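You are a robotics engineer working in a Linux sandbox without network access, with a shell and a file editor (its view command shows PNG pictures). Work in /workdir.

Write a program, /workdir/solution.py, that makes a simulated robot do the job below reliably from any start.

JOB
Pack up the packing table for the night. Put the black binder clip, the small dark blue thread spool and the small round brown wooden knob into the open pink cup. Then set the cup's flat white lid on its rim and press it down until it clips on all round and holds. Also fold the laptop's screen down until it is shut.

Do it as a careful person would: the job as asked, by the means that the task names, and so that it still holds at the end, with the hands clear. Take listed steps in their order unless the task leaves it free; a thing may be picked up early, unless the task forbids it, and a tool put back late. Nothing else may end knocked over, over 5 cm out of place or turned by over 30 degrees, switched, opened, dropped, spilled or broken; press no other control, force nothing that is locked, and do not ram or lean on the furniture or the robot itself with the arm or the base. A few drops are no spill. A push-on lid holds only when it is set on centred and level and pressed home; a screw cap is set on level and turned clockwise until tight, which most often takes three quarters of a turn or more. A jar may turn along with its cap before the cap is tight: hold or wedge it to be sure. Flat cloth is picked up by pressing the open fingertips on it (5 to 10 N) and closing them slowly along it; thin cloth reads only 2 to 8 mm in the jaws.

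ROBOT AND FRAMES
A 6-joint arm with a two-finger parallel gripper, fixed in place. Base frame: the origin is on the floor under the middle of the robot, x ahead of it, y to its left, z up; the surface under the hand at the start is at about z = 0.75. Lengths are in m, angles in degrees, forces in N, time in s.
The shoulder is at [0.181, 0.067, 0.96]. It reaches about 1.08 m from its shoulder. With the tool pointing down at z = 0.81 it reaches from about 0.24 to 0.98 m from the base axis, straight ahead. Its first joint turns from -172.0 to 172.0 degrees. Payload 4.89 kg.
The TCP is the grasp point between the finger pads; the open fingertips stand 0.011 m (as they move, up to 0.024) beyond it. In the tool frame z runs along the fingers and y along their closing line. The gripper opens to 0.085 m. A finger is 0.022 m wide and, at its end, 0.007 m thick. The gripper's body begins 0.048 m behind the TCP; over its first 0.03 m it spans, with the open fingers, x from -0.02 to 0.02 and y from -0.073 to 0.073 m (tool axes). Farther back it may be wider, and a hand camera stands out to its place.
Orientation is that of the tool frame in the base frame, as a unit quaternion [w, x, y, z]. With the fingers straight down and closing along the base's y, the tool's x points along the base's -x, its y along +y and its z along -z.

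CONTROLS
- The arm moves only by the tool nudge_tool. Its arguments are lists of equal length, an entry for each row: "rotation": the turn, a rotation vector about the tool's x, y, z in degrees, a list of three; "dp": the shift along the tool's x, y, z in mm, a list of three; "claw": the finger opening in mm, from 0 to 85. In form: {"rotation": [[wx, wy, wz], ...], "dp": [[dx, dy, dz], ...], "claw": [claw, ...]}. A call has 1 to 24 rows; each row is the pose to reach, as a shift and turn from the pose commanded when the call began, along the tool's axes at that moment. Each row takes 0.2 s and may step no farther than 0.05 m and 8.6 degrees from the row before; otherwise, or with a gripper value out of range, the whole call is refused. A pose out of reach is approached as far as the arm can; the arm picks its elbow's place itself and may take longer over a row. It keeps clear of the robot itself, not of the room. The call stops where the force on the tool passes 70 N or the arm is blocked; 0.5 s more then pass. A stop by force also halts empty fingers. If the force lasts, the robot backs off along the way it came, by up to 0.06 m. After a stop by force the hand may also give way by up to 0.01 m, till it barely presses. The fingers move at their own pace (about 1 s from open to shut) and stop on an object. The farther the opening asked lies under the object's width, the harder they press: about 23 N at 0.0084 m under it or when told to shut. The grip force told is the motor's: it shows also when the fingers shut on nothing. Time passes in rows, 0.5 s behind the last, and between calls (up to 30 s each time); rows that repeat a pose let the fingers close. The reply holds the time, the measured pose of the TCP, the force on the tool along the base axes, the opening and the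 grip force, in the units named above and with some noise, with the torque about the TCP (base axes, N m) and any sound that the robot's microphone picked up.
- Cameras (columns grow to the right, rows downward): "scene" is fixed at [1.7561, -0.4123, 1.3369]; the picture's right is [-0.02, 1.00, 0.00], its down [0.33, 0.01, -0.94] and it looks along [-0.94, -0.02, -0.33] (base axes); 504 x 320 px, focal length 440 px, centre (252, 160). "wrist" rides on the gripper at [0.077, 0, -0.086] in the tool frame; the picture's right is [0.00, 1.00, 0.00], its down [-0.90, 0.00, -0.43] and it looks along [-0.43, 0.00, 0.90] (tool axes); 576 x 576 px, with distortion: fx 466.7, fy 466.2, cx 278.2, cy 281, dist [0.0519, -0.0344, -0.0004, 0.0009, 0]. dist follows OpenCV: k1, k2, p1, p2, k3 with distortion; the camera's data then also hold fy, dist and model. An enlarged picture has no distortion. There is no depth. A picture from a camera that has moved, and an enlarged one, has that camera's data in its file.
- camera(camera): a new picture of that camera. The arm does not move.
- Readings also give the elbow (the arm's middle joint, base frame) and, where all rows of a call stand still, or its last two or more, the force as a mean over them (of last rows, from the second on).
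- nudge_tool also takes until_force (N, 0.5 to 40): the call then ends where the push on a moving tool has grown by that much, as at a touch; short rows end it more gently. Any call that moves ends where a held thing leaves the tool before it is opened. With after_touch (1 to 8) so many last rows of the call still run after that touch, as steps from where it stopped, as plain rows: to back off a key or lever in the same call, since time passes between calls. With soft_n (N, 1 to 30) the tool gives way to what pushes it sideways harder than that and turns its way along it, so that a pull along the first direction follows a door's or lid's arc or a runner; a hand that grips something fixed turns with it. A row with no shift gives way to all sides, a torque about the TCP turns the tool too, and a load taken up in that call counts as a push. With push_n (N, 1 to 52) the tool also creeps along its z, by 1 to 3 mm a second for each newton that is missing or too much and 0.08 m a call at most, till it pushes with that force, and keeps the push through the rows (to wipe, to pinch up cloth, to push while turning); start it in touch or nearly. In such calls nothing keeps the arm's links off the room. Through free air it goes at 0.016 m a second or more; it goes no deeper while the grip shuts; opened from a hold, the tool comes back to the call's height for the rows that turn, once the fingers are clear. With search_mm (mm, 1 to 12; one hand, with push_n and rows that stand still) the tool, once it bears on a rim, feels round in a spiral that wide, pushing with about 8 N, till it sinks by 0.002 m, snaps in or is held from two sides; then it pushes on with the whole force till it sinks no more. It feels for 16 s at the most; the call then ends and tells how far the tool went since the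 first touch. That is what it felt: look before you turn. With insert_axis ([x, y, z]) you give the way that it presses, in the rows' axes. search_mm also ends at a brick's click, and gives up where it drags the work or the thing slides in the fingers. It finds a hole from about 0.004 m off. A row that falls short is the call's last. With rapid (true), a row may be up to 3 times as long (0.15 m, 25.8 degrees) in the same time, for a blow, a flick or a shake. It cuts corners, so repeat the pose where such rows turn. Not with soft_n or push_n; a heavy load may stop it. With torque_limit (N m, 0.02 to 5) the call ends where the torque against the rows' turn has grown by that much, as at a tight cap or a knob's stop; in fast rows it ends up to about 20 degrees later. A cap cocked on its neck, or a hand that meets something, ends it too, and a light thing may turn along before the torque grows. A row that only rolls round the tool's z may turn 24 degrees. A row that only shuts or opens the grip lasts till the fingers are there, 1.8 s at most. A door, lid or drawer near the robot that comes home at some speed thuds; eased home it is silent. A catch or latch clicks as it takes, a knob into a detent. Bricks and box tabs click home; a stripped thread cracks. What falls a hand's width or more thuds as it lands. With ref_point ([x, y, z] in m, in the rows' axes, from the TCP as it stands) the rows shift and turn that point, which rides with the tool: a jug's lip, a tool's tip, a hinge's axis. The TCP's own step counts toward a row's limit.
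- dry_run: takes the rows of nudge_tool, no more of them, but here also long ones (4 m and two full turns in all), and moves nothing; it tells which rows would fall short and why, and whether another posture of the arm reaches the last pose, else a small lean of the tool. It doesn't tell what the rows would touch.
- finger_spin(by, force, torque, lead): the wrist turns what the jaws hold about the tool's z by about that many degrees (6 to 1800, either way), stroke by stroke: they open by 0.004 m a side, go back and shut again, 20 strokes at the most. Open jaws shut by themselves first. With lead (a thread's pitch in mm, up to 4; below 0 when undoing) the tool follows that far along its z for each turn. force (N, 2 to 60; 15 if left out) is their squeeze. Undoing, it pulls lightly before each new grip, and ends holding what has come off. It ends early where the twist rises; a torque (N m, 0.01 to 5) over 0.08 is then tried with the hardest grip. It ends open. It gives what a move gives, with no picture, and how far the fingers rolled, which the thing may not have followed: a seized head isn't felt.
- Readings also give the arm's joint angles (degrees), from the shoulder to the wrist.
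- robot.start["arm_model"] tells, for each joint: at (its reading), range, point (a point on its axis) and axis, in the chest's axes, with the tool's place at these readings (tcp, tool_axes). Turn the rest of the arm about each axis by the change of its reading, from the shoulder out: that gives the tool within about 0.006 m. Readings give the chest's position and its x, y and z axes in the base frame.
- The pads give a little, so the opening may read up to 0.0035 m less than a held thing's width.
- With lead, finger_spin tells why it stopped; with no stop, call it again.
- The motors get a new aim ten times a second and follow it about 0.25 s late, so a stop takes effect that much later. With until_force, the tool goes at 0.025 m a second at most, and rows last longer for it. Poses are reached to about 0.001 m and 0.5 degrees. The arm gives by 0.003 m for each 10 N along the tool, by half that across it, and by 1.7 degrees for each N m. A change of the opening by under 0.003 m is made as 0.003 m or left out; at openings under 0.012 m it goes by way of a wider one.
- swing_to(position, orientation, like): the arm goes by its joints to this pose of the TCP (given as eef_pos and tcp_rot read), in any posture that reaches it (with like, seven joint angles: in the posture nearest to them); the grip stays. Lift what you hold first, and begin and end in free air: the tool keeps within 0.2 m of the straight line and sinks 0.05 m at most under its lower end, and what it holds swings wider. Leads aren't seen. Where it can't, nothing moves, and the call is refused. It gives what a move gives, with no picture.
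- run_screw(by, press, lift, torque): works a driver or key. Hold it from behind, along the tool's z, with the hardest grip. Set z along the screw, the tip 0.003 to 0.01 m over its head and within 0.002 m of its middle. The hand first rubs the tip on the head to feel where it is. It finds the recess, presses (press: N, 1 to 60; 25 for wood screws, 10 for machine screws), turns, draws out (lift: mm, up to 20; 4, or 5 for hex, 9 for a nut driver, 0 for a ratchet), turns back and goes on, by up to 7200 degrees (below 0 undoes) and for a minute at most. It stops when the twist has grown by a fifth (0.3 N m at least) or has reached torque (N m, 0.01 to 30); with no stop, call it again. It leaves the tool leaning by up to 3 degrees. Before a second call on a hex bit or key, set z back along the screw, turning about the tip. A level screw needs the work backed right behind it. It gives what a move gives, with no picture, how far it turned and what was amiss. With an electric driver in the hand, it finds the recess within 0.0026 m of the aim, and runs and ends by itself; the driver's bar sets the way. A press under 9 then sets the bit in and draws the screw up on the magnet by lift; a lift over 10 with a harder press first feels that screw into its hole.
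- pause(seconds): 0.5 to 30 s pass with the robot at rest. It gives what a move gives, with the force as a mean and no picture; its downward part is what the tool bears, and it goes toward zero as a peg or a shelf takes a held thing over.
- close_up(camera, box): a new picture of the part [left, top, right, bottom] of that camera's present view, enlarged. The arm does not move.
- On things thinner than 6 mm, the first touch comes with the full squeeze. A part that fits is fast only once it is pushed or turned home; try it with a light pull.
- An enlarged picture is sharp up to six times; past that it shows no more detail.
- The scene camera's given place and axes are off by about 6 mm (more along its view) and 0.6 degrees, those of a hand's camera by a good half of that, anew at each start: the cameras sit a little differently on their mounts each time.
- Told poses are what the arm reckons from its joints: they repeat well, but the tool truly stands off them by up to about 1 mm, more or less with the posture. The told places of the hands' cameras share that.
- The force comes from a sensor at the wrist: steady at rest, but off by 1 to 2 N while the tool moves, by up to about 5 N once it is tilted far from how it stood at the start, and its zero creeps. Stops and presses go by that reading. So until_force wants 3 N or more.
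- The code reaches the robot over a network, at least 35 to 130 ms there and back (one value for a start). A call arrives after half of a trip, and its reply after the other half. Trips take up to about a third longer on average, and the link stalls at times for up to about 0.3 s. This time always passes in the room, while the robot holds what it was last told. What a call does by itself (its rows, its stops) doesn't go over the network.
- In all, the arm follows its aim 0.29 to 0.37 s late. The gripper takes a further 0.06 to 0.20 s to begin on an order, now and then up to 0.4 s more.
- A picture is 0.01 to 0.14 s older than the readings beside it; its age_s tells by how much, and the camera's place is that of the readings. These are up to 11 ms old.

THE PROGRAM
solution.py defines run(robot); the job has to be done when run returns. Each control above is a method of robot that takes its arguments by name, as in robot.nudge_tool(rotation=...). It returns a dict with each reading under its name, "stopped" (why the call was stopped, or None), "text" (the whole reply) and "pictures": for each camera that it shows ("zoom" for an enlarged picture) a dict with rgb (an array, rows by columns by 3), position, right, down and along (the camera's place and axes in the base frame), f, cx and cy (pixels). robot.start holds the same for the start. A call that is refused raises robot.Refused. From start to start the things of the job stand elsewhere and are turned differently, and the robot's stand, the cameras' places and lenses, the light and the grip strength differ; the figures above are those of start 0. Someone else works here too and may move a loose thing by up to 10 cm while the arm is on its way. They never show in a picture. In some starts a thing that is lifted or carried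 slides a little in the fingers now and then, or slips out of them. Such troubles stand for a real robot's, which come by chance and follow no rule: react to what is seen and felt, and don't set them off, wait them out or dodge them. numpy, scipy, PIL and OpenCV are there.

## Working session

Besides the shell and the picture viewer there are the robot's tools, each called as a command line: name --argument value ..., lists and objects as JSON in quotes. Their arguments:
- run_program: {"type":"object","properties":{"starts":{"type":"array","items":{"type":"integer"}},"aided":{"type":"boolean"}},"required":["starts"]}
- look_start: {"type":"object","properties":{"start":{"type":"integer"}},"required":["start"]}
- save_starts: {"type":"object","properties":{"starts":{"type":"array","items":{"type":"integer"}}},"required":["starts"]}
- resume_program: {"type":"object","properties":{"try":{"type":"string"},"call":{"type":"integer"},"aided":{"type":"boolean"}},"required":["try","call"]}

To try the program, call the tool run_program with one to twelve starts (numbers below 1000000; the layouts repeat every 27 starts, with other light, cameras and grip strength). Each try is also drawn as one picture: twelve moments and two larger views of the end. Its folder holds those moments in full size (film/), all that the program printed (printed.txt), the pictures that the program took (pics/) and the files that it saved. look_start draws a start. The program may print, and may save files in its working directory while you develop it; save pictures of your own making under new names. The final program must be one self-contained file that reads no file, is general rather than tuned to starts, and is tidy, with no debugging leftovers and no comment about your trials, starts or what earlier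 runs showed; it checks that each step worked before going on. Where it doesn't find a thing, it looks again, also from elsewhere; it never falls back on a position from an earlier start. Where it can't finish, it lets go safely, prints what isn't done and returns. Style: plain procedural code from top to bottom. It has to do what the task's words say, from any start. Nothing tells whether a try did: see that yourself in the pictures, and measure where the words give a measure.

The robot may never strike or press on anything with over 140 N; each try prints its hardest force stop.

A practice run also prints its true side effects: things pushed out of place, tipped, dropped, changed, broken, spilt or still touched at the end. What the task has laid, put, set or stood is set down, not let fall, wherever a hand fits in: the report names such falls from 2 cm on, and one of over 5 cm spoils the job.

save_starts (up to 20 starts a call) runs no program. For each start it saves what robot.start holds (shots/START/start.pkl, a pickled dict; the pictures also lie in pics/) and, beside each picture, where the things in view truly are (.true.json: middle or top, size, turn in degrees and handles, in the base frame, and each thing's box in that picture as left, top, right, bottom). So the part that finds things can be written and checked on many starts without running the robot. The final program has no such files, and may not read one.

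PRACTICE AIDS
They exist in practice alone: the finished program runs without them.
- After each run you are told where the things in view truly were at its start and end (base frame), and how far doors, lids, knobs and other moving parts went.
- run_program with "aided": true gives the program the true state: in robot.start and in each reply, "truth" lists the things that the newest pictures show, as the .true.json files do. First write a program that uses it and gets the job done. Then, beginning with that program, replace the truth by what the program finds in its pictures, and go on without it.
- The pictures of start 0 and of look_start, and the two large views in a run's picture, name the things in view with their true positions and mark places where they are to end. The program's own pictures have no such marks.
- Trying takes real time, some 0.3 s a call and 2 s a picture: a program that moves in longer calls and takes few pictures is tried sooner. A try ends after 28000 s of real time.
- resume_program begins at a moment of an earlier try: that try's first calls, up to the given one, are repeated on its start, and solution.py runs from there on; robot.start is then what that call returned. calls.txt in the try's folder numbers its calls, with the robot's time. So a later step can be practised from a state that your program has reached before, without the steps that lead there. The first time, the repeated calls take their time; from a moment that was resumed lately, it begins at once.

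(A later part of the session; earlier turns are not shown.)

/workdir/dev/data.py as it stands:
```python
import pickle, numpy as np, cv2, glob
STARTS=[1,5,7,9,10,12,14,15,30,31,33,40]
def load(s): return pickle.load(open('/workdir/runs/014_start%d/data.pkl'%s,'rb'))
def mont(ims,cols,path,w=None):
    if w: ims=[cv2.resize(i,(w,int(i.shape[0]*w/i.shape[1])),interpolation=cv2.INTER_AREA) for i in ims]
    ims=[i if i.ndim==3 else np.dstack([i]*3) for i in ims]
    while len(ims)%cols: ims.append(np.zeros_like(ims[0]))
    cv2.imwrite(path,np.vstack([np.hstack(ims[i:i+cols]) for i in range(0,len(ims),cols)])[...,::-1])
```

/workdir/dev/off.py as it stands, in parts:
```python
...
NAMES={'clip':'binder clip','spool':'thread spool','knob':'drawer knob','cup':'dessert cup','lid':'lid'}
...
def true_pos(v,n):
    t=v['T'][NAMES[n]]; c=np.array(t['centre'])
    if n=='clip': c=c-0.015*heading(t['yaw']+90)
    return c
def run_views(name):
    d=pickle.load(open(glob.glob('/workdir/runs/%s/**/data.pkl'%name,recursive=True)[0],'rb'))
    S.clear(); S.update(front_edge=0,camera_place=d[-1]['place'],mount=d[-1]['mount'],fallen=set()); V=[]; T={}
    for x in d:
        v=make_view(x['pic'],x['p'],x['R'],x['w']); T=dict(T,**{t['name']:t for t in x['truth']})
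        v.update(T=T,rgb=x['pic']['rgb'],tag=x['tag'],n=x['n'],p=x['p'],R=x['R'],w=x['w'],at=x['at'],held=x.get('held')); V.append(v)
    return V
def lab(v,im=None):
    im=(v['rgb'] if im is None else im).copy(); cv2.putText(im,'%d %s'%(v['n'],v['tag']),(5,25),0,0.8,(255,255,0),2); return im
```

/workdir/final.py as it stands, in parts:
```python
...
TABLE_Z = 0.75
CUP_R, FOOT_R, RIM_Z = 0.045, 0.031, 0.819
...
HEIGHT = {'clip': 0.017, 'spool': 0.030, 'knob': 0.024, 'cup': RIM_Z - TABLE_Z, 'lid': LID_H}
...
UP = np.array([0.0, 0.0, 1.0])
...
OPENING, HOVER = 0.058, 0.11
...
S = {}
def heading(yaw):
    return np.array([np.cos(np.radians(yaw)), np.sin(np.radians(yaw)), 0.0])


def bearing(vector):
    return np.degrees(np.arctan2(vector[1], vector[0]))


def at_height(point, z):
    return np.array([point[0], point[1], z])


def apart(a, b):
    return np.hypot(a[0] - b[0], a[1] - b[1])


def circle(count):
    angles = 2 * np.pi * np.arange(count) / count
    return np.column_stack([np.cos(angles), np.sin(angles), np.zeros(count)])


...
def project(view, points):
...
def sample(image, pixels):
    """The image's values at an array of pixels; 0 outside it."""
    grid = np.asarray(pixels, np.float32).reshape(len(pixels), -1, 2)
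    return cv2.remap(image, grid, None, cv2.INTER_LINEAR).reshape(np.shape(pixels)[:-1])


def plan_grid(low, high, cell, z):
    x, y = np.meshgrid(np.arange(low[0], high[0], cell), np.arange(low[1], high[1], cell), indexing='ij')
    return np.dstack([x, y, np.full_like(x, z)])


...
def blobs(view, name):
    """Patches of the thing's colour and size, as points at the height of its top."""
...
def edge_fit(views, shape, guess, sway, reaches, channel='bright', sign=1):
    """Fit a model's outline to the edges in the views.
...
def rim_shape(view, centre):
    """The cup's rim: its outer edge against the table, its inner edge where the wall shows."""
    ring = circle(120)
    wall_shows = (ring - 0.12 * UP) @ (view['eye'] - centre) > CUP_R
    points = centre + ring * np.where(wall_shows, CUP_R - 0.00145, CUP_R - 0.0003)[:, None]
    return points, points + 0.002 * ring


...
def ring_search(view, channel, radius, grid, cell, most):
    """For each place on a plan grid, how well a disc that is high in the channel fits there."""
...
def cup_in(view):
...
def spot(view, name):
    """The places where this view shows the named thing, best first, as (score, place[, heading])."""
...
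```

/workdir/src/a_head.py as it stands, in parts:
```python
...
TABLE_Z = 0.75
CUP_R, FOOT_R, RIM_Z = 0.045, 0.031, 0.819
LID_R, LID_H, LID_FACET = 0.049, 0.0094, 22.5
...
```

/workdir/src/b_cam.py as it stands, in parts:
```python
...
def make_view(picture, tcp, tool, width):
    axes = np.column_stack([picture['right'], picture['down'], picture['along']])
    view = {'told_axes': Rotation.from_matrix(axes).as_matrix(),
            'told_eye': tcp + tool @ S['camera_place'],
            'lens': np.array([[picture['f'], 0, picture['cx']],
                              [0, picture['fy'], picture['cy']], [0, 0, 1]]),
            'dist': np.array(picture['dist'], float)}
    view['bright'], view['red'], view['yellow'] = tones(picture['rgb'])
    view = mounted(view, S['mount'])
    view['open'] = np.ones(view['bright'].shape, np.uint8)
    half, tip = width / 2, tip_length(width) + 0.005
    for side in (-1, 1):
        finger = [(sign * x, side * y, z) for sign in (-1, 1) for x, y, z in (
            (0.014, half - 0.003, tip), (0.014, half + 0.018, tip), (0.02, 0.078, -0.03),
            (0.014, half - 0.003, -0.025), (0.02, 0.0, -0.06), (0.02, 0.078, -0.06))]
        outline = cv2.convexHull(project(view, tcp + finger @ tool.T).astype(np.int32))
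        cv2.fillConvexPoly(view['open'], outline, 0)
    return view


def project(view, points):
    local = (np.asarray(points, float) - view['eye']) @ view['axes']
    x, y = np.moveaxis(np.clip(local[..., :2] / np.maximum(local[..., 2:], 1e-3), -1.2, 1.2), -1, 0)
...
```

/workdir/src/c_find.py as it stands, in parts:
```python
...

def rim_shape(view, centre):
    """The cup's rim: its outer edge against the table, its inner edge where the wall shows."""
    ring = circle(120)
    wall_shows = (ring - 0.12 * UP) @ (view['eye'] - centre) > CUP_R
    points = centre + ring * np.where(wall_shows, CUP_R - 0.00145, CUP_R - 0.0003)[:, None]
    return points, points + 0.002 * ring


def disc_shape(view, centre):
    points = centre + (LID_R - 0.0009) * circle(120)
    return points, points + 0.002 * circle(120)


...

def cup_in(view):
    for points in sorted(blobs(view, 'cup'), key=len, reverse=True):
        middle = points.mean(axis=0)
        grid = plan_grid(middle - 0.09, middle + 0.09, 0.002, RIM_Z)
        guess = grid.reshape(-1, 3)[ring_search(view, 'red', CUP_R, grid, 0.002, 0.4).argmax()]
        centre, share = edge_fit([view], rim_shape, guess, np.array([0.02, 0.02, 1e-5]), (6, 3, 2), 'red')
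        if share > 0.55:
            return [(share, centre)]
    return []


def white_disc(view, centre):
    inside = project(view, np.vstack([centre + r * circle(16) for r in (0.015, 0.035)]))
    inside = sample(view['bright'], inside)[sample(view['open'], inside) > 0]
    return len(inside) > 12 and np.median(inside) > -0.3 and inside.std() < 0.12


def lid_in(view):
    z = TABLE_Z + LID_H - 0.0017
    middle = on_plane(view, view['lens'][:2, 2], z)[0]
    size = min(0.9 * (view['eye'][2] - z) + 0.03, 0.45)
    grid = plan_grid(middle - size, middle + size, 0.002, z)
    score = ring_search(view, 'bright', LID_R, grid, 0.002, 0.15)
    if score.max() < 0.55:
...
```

View /tmp/m.png

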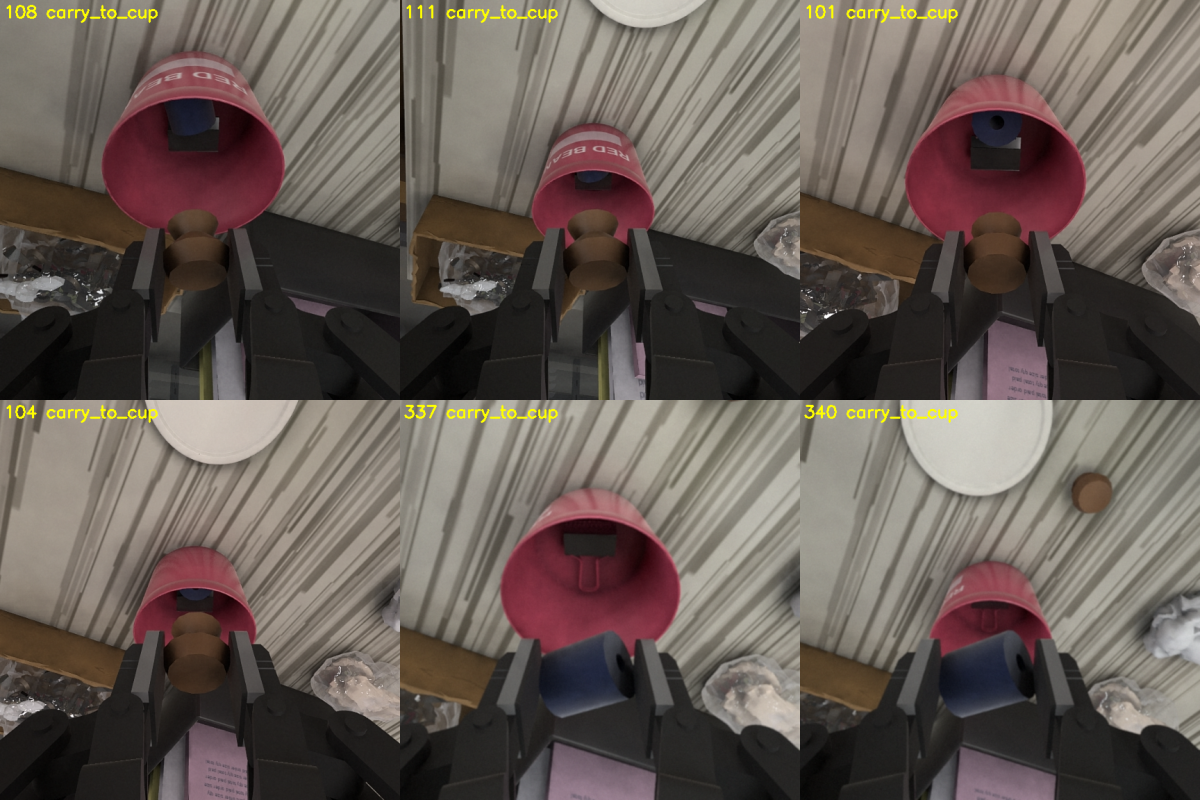

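```bash
cd /workdir/dev && cat > t21.py <<'E'
from off import *
ims=[]
for run,ns in (('020_start12',(108,111)),('020_start29',(101,104)),('020_start35',(337,340,111,114))):
    V=run_views(run)
    for v in V:
        if v['n'] in ns:
            S['at']=v['at']; c=at_height(true_pos(v,'cup'),RIM_Z)
            out=[]
            for points in blobs(v,'cup'):
                middle = points.mean(axis=0)
                grid = plan_grid(middle - 0.09, middle + 0.09, 0.002, RIM_Z)
                sc=ring_search(v, 'red', CUP_R, grid, 0.002, 0.4)
                guess = grid.reshape(-1, 3)[sc.argmax()]
                centre, share = edge_fit([v], rim_shape, guess, np.array([0.02, 0.02, 1e-5]), (6, 3, 2), 'red')
                out.append((np.round(1000*(guess-c)[:2]),round(sc.max(),2),np.round(1000*(centre-c)[:2],1),round(share,2)))
            print(run,v['n'],v['tag'],out,edge_fit([v], rim_shape, c, np.array([0.02, 0.02, 1e-5]), (6, 3, 2), 'red'))
            im=np.clip(128+128*v['red'],0,255).astype(np.uint8); im=np.dstack([im]*3)
            for p in project(v,rim_shape(v,c)[0]): cv2.circle(im,tuple(int(x) for x in p),1,(255,0,0),-1)
            ims.append(lab(v,im))
mont(ims[:8],4,'/tmp/m.png',400)
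E
python t21.py
```

```text
020_start12 108 carry_to_cup [(array([-1.,  4.]), np.float64(0.62), array([-0.3,  2.2]), np.float64(0.34))] (array([ 0.4 , -0.89,  0.82]), np.float64(0.7555555555555555))
020_start12 111 carry_to_cup [(array([-4., 12.]), np.float64(0.37), array([-3.4, 14. ]), np.float64(0.19))] (array([ 0.4 , -0.89,  0.82]), np.float64(0.5652173913043478))
020_start29 101 carry_to_cup [(array([0., 3.]), np.float64(0.54), array([-1.1,  2. ]), np.float64(0.42))] (array([ 0.47, -0.82,  0.82]), np.float64(0.7951807228915663))
020_start29 104 carry_to_cup [] (array([ 0.47, -0.82,  0.82]), np.float64(0.48333333333333334))
020_start35 111 search [(array([-0.,  1.]), np.float64(1.0), array([0. , 0.7]), np.float64(0.67))] (array([ 0.5 , -0.8 ,  0.82]), np.float64(0.6583333333333333))
020_start35 114 close_look [(array([1., 2.]), np.float64(1.0), array([0.3, 0.9]), np.float64(0.41))] (array([ 0.49, -0.8 ,  0.82]), np.float64(0.5))
020_start35 337 carry_to_cup [(array([-1.,  2.]), np.float64(0.61), array([-0.2,  1. ]), np.float64(0.45))] (array([ 0.49, -0.8 ,  0.82]), np.float64(0.42528735632183906))
020_start35 340 carry_to_cup [(array([-20.,  21.]), np.float64(0.27), array([-19.8,  19.8]), np.float64(0.12))] (array([ 0.49, -0.8 ,  0.82]), np.float64(0.45))
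```

View /tmp/m.png

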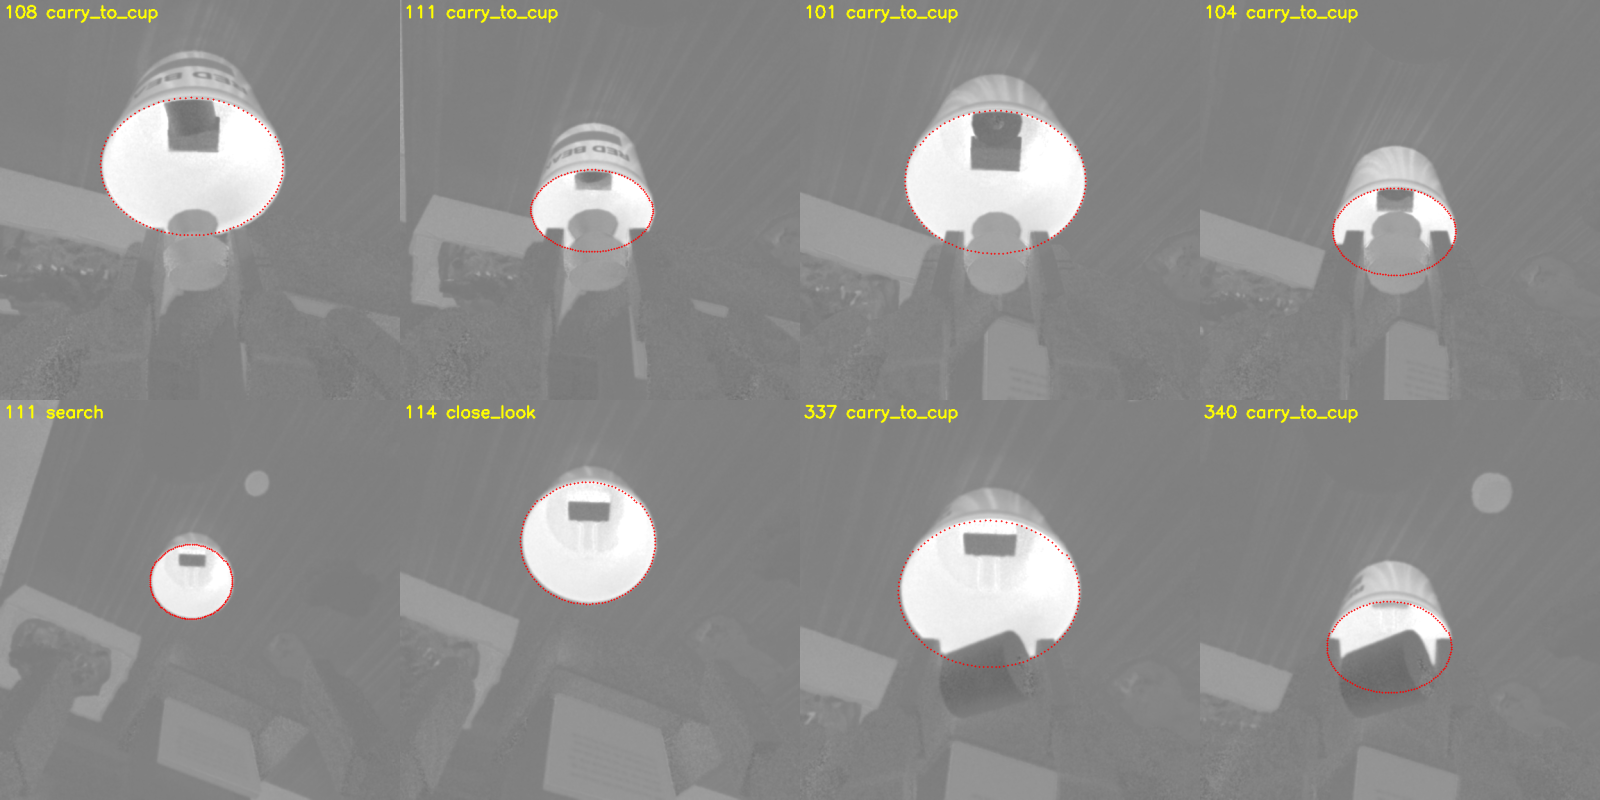

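```bash
cd /workdir/dev && cat > t22.py <<'E'
from off import *
ims=[]
def crop(v,c,r=0.07):
    px=project(v,at_height(c,RIM_Z-0.02)+r*circle(16)); lo=np.clip(px.min(0),0,575).astype(int); hi=np.clip(px.max(0),0,575).astype(int)
    m=(lo+hi)//2; h=max(hi-lo)//2
    im=cv2.getRectSubPix(v['rgb'],(int(2*h),int(2*h)),(float(m[0]),float(m[1])))
    return lab(v,cv2.resize((255*(im/255.)**0.65).astype(np.uint8),(500,500)))
if __name__=='__main__':
  for run,lo,hi in (('020_start4',44,125),('020_start29',30,75),('020_start35',94,108)):
    V=run_views(run)
    for v in V:
        if lo<=v['n']<=hi and apart(v['p'],v['at'].get('cup',(9,9)))<0.06:
            ims.append(crop(v,v['at']['cup']))
            print(run,v['n'],v['tag'],[(n,np.round(1000*(np.array(v['T'][NAMES[n]]['centre'])-v['at']['cup'])).tolist()) for n in ('clip','spool','knob','cup')])
  mont(ims,5,'/tmp/m.png',320)
E
python t22.py
```

```text
020_start4 47 carry_to_cup [('clip', [-5.0, 5.0, 125.0]), ('spool', [-190.0, 377.0, 15.0]), ('knob', [-19.0, 124.0, 12.0]), ('cup', [-0.0, 1.0, 35.0])]
020_start4 55 close_look [('clip', [2.0, -1.0, 29.0]), ('spool', [-190.0, 376.0, 15.0]), ('knob', [-19.0, 123.0, 12.0]), ('cup', [0.0, -0.0, 35.0])]
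020_start4 65 carry_to_cup [('clip', [2.0, -1.0, 29.0]), ('spool', [-2.0, 1.0, 114.0]), ('knob', [-19.0, 123.0, 12.0]), ('cup', [-0.0, -0.0, 35.0])]
020_start4 71 carry_to_cup [('clip', [2.0, -1.0, 29.0]), ('spool', [-2.0, 2.0, 114.0]), ('knob', [-19.0, 123.0, 12.0]), ('cup', [0.0, -0.0, 35.0])]
020_start4 77 carry_to_cup [('clip', [2.0, -1.0, 29.0]), ('spool', [-2.0, 1.0, 113.0]), ('knob', [-19.0, 123.0, 12.0]), ('cup', [-0.0, 0.0, 35.0])]
020_start4 85 close_look [('clip', [1.0, -0.0, 29.0]), ('spool', [17.0, -12.0, 19.0]), ('knob', [-19.0, 123.0, 12.0]), ('cup', [0.0, -0.0, 35.0])]
020_start4 95 carry_to_cup [('clip', [1.0, -0.0, 29.0]), ('spool', [17.0, -12.0, 19.0]), ('knob', [-1.0, -0.0, 116.0]), ('cup', [-0.0, -0.0, 35.0])]
020_start4 101 carry_to_cup [('clip', [1.0, 0.0, 29.0]), ('spool', [17.0, -12.0, 19.0]), ('knob', [-2.0, 1.0, 116.0]), ('cup', [-0.0, 0.0, 35.0])]
020_start4 107 carry_to_cup [('clip', [0.0, 0.0, 29.0]), ('spool', [16.0, -12.0, 19.0]), ('knob', [-2.0, 0.0, 117.0]), ('cup', [-1.0, 0.0, 35.0])]
020_start29 35 carry_to_cup [('clip', [-12.0, 22.0, 105.0]), ('spool', [-120.0, 603.0, 15.0]), ('knob', [-97.0, -36.0, 12.0]), ('cup', [0.0, 0.0, 35.0])]
020_start29 64 carry_to_cup [('clip', [-6.0, 11.0, 107.0]), ('spool', [-120.0, 603.0, 15.0]), ('knob', [-97.0, -36.0, 12.0]), ('cup', [0.0, 0.0, 35.0])]
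020_start29 72 close_look [('clip', [-3.0, 6.0, 12.0]), ('spool', [-120.0, 603.0, 15.0]), ('knob', [-97.0, -36.0, 12.0]), ('cup', [0.0, -0.0, 35.0])]
020_start35 96 carry_to_cup [('clip', [9.0, -17.0, 110.0]), ('spool', [50.0, 584.0, 15.0]), ('knob', [18.0, 118.0, 12.0]), ('cup', [2.0, -1.0, 35.0])]
020_start35 108 close_look [('clip', [3.0, -8.0, 12.0]), ('spool', [48.0, 584.0, 15.0]), ('knob', [16.0, 118.0, 12.0]), ('cup', [0.0, -1.0, 35.0])]
```

View /tmp/m.png

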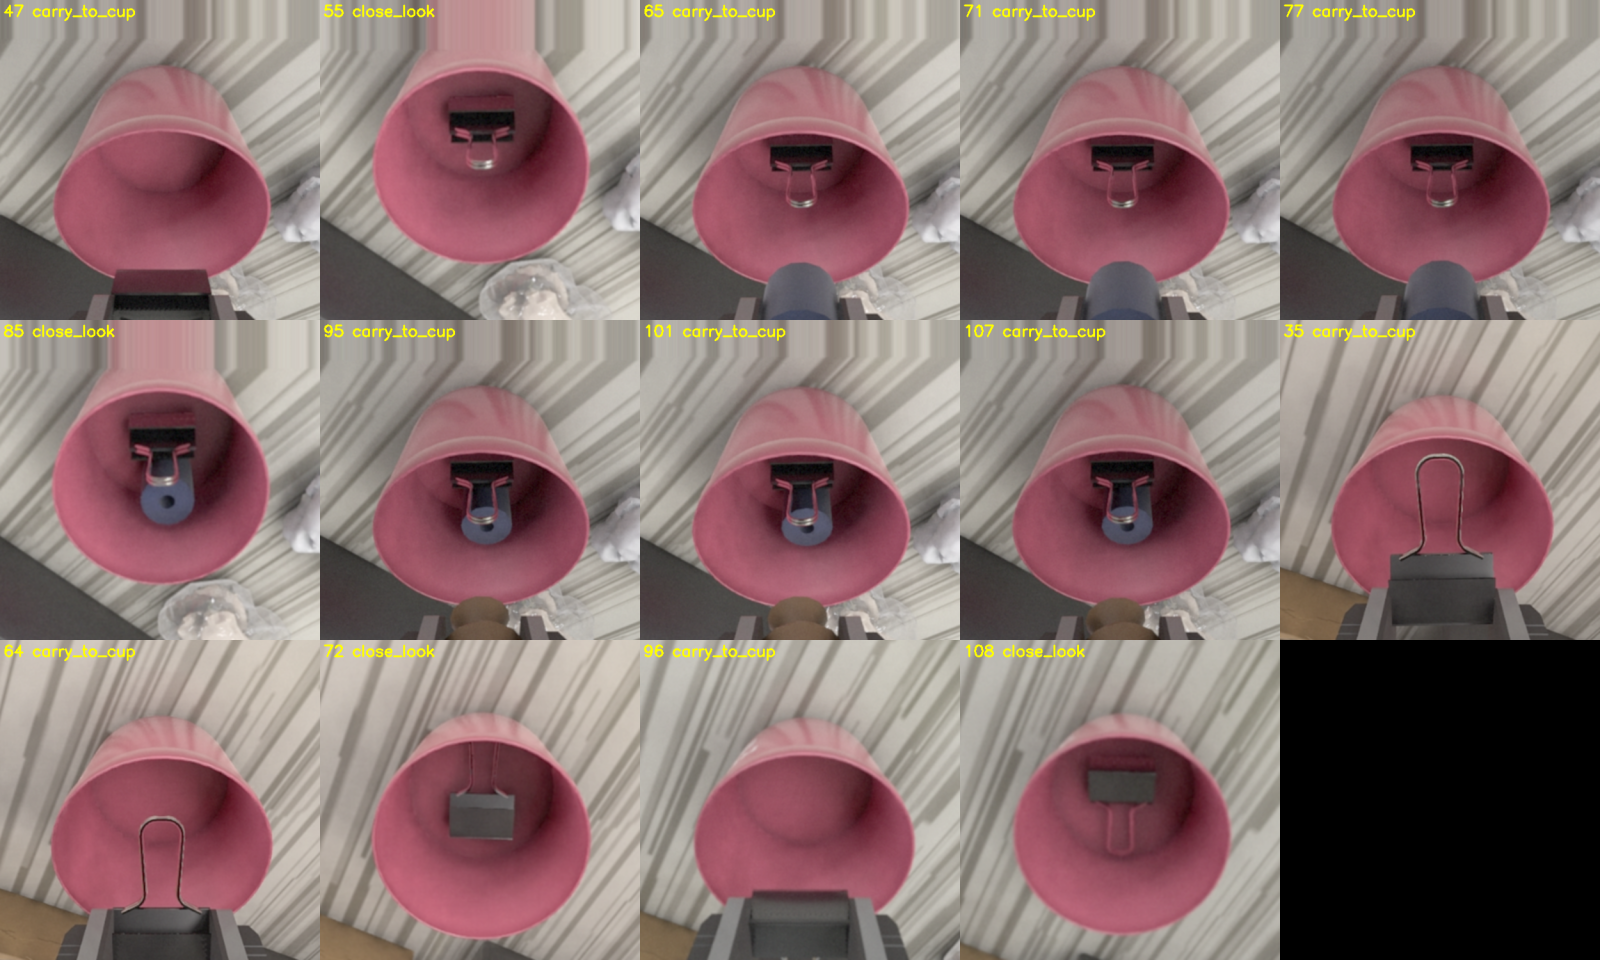

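```bash
cd /workdir/dev && cat > t23.py <<'E'
from off import *
import os
RUNS=sys.argv[1:] or ['016_start0','016_start4','020_start1','020_start12','020_start4','020_start29','020_start32','020_start35']
for run in RUNS:
    V=run_views(run)[:70]; rows={}
    t0=time.time()
    for v in V:
        if 'dessert cup' not in v['T']: continue
        S['at']=dict(v['at']); c=at_height(true_pos(v,'cup'),RIM_Z)
        vis=np.mean(sample(v['open'],project(v,c+CUP_R*circle(24)))>0)
        lidon=np.array(v['T']['lid']['centre'])[2]>0.79 if 'lid' in v['T'] else False
        r=cup_in(v)
        if r: rows.setdefault(v['tag'],[]).append((v['n'],r[0][0],*(1000*(r[0][1]-c)[:2]),lidon))
        elif vis>0.6 and not lidon: print('   miss',run,v['n'],v['tag'],'vis %.2f'%vis)
    for tag,r in rows.items():
        r=np.array(r); e=np.hypot(r[:,2],r[:,3])
        print(run,tag,len(r),'score min %.2f med %.2f'%(r[:,1].min(),np.median(r[:,1])),'err med',np.median(r[:,2:4],axis=0).round(1),'max %.1f @%d'%(e.max(),r[e.argmax(),0]),'lid on %d'%r[:,4].sum() if r[:,4].any() else '')
E
python t23.py > /tmp/old.txt; grep -c miss /tmp/old.txt; grep -v miss /tmp/old.txt | grep -v survey
cat > t24.py <<'E'
from off import *
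V=run_views('020_start35')
ims=[]
for v in V:
    if 200<=v['n']<=232 or 270<=v['n']<=281:
        S['at']={}; S['fallen']={'clip'}; S['room']=np.ones((1,1)); S['laptop']=None; S['front_edge']=0.294
        for s in spot(v,'clip'):
            if s[0]>0.7:
                print(v['n'],s); im=v['rgb'].copy(); cv2.circle(im,tuple(int(x) for x in project(v,s[1])),30,(255,0,0),2); ims.append(lab(v,im))
mont(ims[:4],4,'/tmp/m.png',400)
E
python t24.py
```

```text
35
016_start0 carry_to_cup 5 score min 0.64 med 0.72 err med [0.5 0.5] max 0.9 @84 
016_start0 close_look 5 score min 0.57 med 0.68 err med [0.2 0.5] max 1.1 @71 
016_start4 carry_to_cup 4 score min 0.56 med 0.66 err med [-0.  -0.3] max 0.6 @74 
016_start4 close_look 5 score min 0.68 med 0.77 err med [-0.1 -0.2] max 0.3 @61 
020_start1 carry_to_cup 3 score min 0.55 med 0.58 err med [ 0.2 -0.2] max 0.3 @71 
020_start1 close_look 3 score min 0.89 med 0.89 err med [0.6 0.1] max 0.8 @61 
020_start1 close_cup 1 score min 0.72 med 0.72 err med [ 0.4 -0.4] max 0.6 @82 
020_start12 search 9 score min 0.76 med 0.96 err med [ 0.4 -0. ] max 0.8 @37 
020_start12 carry_to_cup 2 score min 0.72 med 0.74 err med [0.3 0.1] max 0.5 @90 
020_start12 close_look 3 score min 0.83 med 0.84 err med [0.5 0.1] max 0.6 @66 
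020_start4 carry_to_cup 18 score min 0.57 med 0.64 err med [0.4 0.1] max 1.1 @107 
020_start4 close_look 3 score min 0.80 med 0.82 err med [0.1 0.3] max 0.4 @85 
020_start4 search 7 score min 0.96 med 0.97 err med [ 0.2 -0.1] max 0.4 @193 
020_start29 carry_to_cup 4 score min 0.79 med 0.81 err med [-0.1  0.2] max 0.4 @64 
020_start29 search 4 score min 0.89 med 0.92 err med [-0.4  0.1] max 0.6 @151 
020_start29 close_look 3 score min 0.83 med 0.88 err med [0.  0.3] max 0.4 @169 
020_start29 close_cup 1 score min 0.70 med 0.70 err med [-0.4  0.7] max 0.8 @172 
020_start32 carry_to_cup 3 score min 0.63 med 0.76 err med [-0.7  0.4] max 0.9 @53 
020_start32 close_look 3 score min 0.71 med 0.72 err med [-1.   0.3] max 1.4 @79 
020_start32 close_cup 1 score min 0.62 med 0.62 err med [-1.6  0.9] max 1.8 @82 
020_start35 search 30 score min 0.57 med 0.64 err med [-0.3  0.6] max 2.2 @126 
020_start35 carry_to_cup 1 score min 0.56 med 0.56 err med [-0.2  0.8] max 0.8 @96 
210 (np.float64(0.9284514427185059), array([ 0.58, -0.3 ,  0.75]), 128)
213 (np.float64(0.9813200473785401), array([ 0.57, -0.3 ,  0.75]), 292)
228 (np.float64(0.9502352714538574), array([ 0.58, -0.3 ,  0.75]), 128)
231 (np.float64(0.9851033329963684), array([ 0.57, -0.3 ,  0.75]), 288)
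270 (np.float64(0.8355407059192658), array([ 0.64, -0.55,  0.75]), 188)
```

View /tmp/m.png

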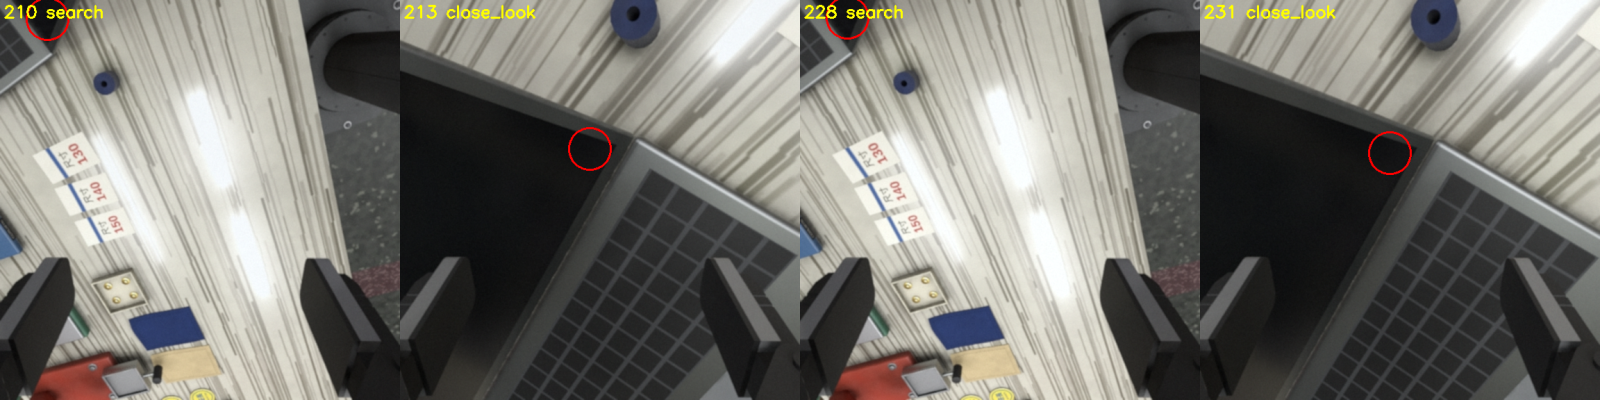

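```bash
cd /workdir && python - <<'E'
p='/workdir/src/c_find.py'; s=open(p).read()
a=s.index('def rim_shape'); b=s.index('def disc_shape')
s=s[:a]+'''def cup_shape(view, centre):
    """The cup's outline: its foot where its wall faces the camera, its rim elsewhere."""
    ring = circle(120)
    wall_shows = (ring - 0.12 * UP) @ (view['eye'] - centre) > CUP_R
    points = centre + np.where(wall_shows[:, None], FOOT_R * ring - HEIGHT['cup'] * UP, (CUP_R - 0.0003) * ring)
    return points, points + 0.002 * ring


'''+s[b:]
a=s.index('def cup_in'); b=s.index('def white_disc')
s=s[:a]+'''def cup_in(view):
    """The cup is where its outline has pink inside it and none outside."""
    pink = ((view['red'] > 0.27) & (view['yellow'] < 0)).astype(np.float32)

    def scores(centre, shifts):
        outline = cup_shape(view, centre)[0] + shifts[:, None]
        inner, outer = (project(view, outline + d * circle(120)) for d in (-0.004, 0.003))
        seen = sample(view['open'], inner) & sample(view['open'], outer)
        return np.sum(seen * (sample(pink, inner) - sample(pink, outer)), axis=1) / np.maximum(seen.sum(axis=1), 80)

    for points in sorted(blobs(view, 'cup'), key=len, reverse=True):
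        centre = points.mean(axis=0)
        for size, cell in ((0.08, 0.004), (0.008, 0.001)):
            shifts = plan_grid((-size, -size), (size, size), cell, 0).reshape(-1, 3)
            score = scores(centre, shifts)
            centre = centre + shifts[score > score.max() - 0.02].mean(axis=0)
        if score.max() > 0.4:
            centre = edge_fit([view], cup_shape, centre, np.array([0.02, 0.02, 1e-5]), (6, 3), 'red')[0]
            return [(scores(centre, np.zeros((1, 3)))[0], centre)]
    return []


'''+s[b:]
open(p,'w').write(s)
p='/workdir/src/b_cam.py'; s=open(p).read()
s=s.replace('''        outline = cv2.convexHull(project(view, tcp + finger @ tool.T).astype(np.int32))
        cv2.fillConvexPoly(view['open'], outline, 0)
    return view
''','''        outline = cv2.convexHull(project(view, tcp + finger @ tool.T).astype(np.int32))
        cv2.fillConvexPoly(view['open'], outline, 0)
    if width < OPENING - 0.003:
        load = list(product((-0.016, 0.016), (-half, half), (-0.03, tip + 0.008)))
        cv2.fillConvexPoly(view['open'], cv2.convexHull(project(view, tcp + load @ tool.T).astype(np.int32)), 0)
    return view
''')
open(p,'w').write(s)
E
cd dev; time python t23.py > /tmp/new.txt; grep miss /tmp/new.txt; grep -v miss /tmp/new.txt
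```

```text
016_start0 survey 4 score min 0.49 med 0.59 err med [-4.4  5.1] max 7.2 @12 
016_start0 carry_to_cup 7 score min 0.77 med 0.88 err med [-2.7  5.9] max 6.6 @54 
016_start0 close_look 6 score min 0.51 med 0.71 err med [ 0.4 -0.2] max 6.9 @71 
016_start4 survey 5 score min 0.54 med 0.61 err med [-3.9  4.7] max 6.3 @18 
016_start4 carry_to_cup 5 score min 0.57 med 0.83 err med [-3.8  3.6] max 6.1 @35 
016_start4 close_look 7 score min 0.56 med 0.67 err med [-0.2  0. ] max 5.8 @91 
020_start1 survey 5 score min 0.51 med 0.61 err med [-3.4  4.2] max 5.8 @12 
020_start1 carry_to_cup 3 score min 0.92 med 0.93 err med [-3.3  5.5] max 6.5 @53 
020_start1 close_look 6 score min 0.65 med 0.69 err med [-1.5  1. ] max 4.8 @111 
020_start1 close_cup 1 score min 0.67 med 0.67 err med [ 1.  -0.6] max 1.2 @82 
020_start12 survey 2 score min 0.50 med 0.63 err med [0.2 0. ] max 0.4 @15 
020_start12 search 9 score min 0.54 med 0.86 err med [0.3 0.1] max 5.5 @37 
020_start12 carry_to_cup 12 score min 0.51 med 0.71 err med [ 0.9 -1.6] max 5.8 @229 
020_start12 close_look 3 score min 0.95 med 0.96 err med [0.4 0.3] max 0.7 @66 
020_start4 survey 4 score min 0.57 med 0.60 err med [-3.5  3.8] max 5.8 @18 
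020_start4 search 8 score min 0.52 med 0.65 err med [0.1 0.2] max 4.3 @36 
020_start4 carry_to_cup 28 score min 0.59 med 0.79 err med [-4.1  4.6] max 6.7 @77 
020_start4 close_look 4 score min 0.24 med 0.88 err med [0.2 0.2] max 3.5 @88 
020_start29 survey 5 score min 0.59 med 0.67 err med [-1.6  5.5] max 6.2 @12 
020_start29 carry_to_cup 8 score min 0.51 med 0.96 err med [-2.7  5.8] max 6.7 @141 
020_start29 search 4 score min 0.72 med 0.73 err med [-0.4  0.3] max 0.7 @151 
020_start29 close_look 5 score min 0.53 med 0.80 err med [-0.1  0.4] max 6.4 @94 
020_start29 close_cup 1 score min 0.68 med 0.68 err med [-0.4  0.8] max 0.9 @172 
020_start32 survey 5 score min 0.74 med 0.78 err med [-2.7  0.9] max 3.1 @12 
020_start32 carry_to_cup 2 score min 0.67 med 0.75 err med [-1.7  2.2] max 4.7 @35 
020_start32 close_look 4 score min 0.53 med 0.73 err med [-1.3  0.8] max 7.0 @64 
020_start32 close_cup 1 score min 0.68 med 0.68 err med [-1.5  1.2] max 2.0 @82 
020_start35 survey 5 score min 0.66 med 0.70 err med [-0.8  2.6] max 7.9 @18 
020_start35 carry_to_cup 3 score min 0.92 med 0.92 err med [-3.1  6.6] max 7.4 @67 
020_start35 search 30 score min 0.49 med 0.75 err med [-0.  2.] max 4.3 @168 
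020_start35 close_look 6 score min 0.88 med 0.90 err med [-0.1  2. ] max 2.2 @114 
real	0m25.590s
user	0m24.754s
sys	0m1.434s
```

```bash
cd /workdir/dev && cat > t21.py <<'E'
from off import *
ims=[]
for run,ns in (('020_start12',(108,)),('020_start29',(101,)),('020_start35',(337,)),('020_start4',(77,))):
    V=run_views(run)
    for v in V:
        if v['n'] in ns:
            c=at_height(true_pos(v,'cup'),RIM_Z)
            im=np.clip(64+192*v['red'],0,255).astype(np.uint8); im=np.dstack([im]*3)
            for p in project(v,cup_shape(v,c)[0]): cv2.circle(im,tuple(int(x) for x in p),1,(255,0,0),-1)
            ims.append(lab(v,im[40:440,80:480]))
            way=heading(bearing(v['eye']-c)); rs=np.arange(0.024,0.05,0.002)
            px=project(v,at_height(c,TABLE_Z)+np.outer(rs,way))
            print(np.round(sample(v['red'],px),2)); print(np.round(sample(v['yellow'],px),2))
mont(ims[:8],4,'/tmp/m.png',400)
print(v['T']['dessert cup'])
E
python t21.py
```

```text
[0.42 0.54 0.4  0.11 0.11 0.38 0.4  0.08 0.06 0.06 0.05 0.04 0.04]
[-0.12 -0.12 -0.09 -0.06 -0.06 -0.08 -0.07  0.02  0.01  0.    0.01  0.01  0.  ]
[0.48 0.46 0.43 0.39 0.39 0.39 0.38 0.09 0.08 0.08 0.07 0.06 0.07]
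[-0.12 -0.1  -0.09 -0.08 -0.08 -0.08 -0.07  0.01  0.01  0.01  0.    0.   -0.  ]
[0.35 0.44 0.48 0.5  0.53 0.47 0.41 0.25 0.07 0.09 0.12 0.12 0.11]
[-0.06 -0.09 -0.11 -0.11 -0.12 -0.08 -0.07 -0.04  0.01  0.03  0.03  0.04  0.04]
[0.49 0.48 0.45 0.43 0.42 0.4  0.42 0.16 0.06 0.07 0.06 0.06 0.07]
[-0.1  -0.11 -0.1  -0.09 -0.09 -0.08 -0.09  0.01 -0.   -0.    0.    0.    0.  ]
{'name': 'dessert cup', 'centre': [0.557, -0.838, 0.785], 'size': [0.09, 0.09, 0.069], 'yaw': 92.0, 'tilt': 0, 'foot_top_z': [0.75, 0.819]}
```

View /tmp/m.png

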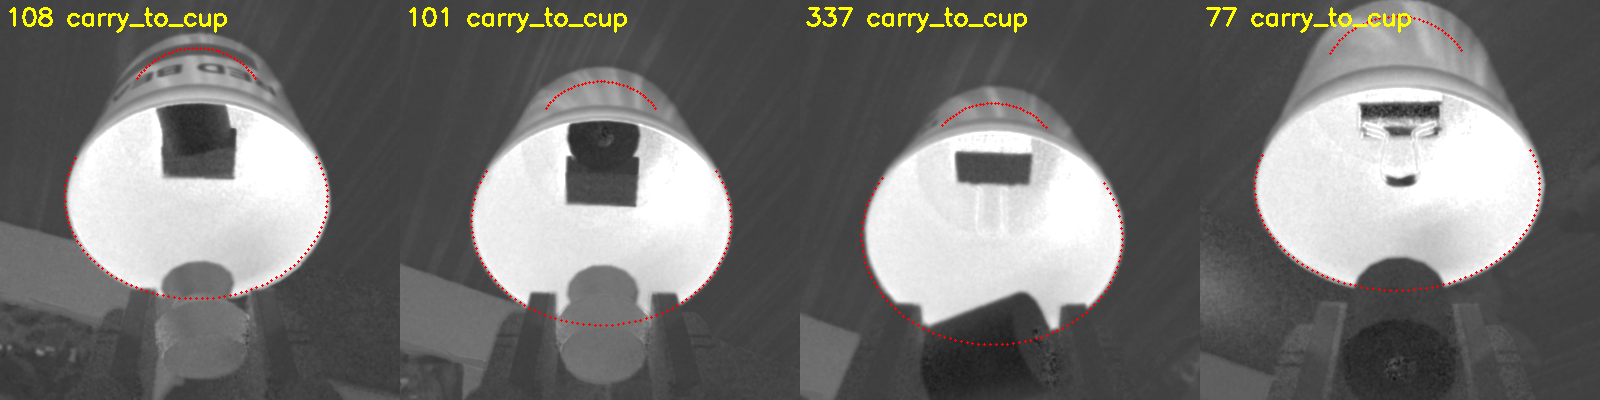

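```bash
cd /workdir && sed -i 's/CUP_R, FOOT_R, RIM_Z = 0.045, 0.031, 0.819/CUP_R, FOOT_R, RIM_Z = 0.045, 0.0372, 0.819/' src/a_head.py && cd dev; python t23.py > /tmp/new.txt; grep miss /tmp/new.txt; grep -v miss /tmp/new.txt | cut -c5-
```

```text
start0 survey 4 score min 0.54 med 0.96 err med [-1.4 -0.7] max 2.2 @12 
start0 carry_to_cup 7 score min 0.75 med 1.00 err med [0.5 0.4] max 0.8 @84 
start0 close_look 6 score min 0.66 med 1.00 err med [0.1 0.6] max 1.3 @98 
start4 survey 5 score min 0.55 med 1.00 err med [0.5 0.1] max 0.8 @21 
start4 carry_to_cup 5 score min 0.89 med 1.00 err med [ 0.2 -0.2] max 1.1 @74 
start4 close_look 7 score min 0.61 med 1.00 err med [ 0.  -0.2] max 1.5 @110 
start1 survey 5 score min 0.59 med 1.00 err med [ 0.4 -0.5] max 0.8 @18 
start1 carry_to_cup 3 score min 0.94 med 0.94 err med [0.3 0.3] max 0.5 @35 
start1 close_look 6 score min 0.66 med 0.91 err med [ 0.9 -0.6] max 2.8 @98 
start1 close_cup 1 score min 1.00 med 1.00 err med [ 0.8 -0.3] max 0.9 @82 
start12 survey 2 score min 0.80 med 0.85 err med [ 0.1 -0.2] max 0.3 @15 
start12 search 9 score min 0.70 med 0.71 err med [0.4 0.2] max 1.2 @37 
start12 carry_to_cup 12 score min 0.60 med 0.63 err med [0.5 0. ] max 0.9 @131 
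start12 close_look 3 score min 0.78 med 0.78 err med [0.5 0.1] max 0.7 @66 
start4 survey 4 score min 0.62 med 1.00 err med [ 0.5 -0.7] max 1.4 @21 
start4 search 8 score min 0.66 med 1.00 err med [0.2 0.1] max 2.9 @36 
start4 carry_to_cup 28 score min 0.89 med 1.00 err med [0.5 0.4] max 0.9 @325 
start4 close_look 4 score min 0.38 med 1.00 err med [0.1 0.4] max 0.8 @88 
start29 survey 5 score min 0.80 med 1.00 err med [-0.3 -0.4] max 0.8 @24 
start29 carry_to_cup 8 score min 0.56 med 0.90 err med [0.  0.1] max 0.5 @121 
start29 search 4 score min 0.98 med 0.99 err med [-0.4  0.2] max 0.7 @151 
start29 close_look 5 score min 0.59 med 0.97 err med [0.1 0.2] max 0.7 @175 
start29 close_cup 1 score min 1.00 med 1.00 err med [-0.3  0.6] max 0.6 @172 
start32 survey 5 score min 0.70 med 0.85 err med [-2.6  0.8] max 3.1 @12 
start32 carry_to_cup 2 score min 0.67 med 0.67 err med [-0.7  0.2] max 0.7 @53 
start32 close_look 4 score min 0.60 med 1.00 err med [-1.3  0.6] max 1.9 @64 
start32 close_cup 1 score min 0.92 med 0.92 err med [-1.5  1. ] max 1.8 @82 
start35 survey 5 score min 0.67 med 0.93 err med [-0.6  1.7] max 2.1 @15 
start35 carry_to_cup 3 score min 0.85 med 0.86 err med [0.2 1. ] max 1.4 @67 
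start35 search 30 score min 0.88 med 0.94 err med [-0.2  1.7] max 2.6 @189 
start35 close_look 6 score min 0.91 med 0.93 err med [-0.2  1.4] max 2.0 @114 
```

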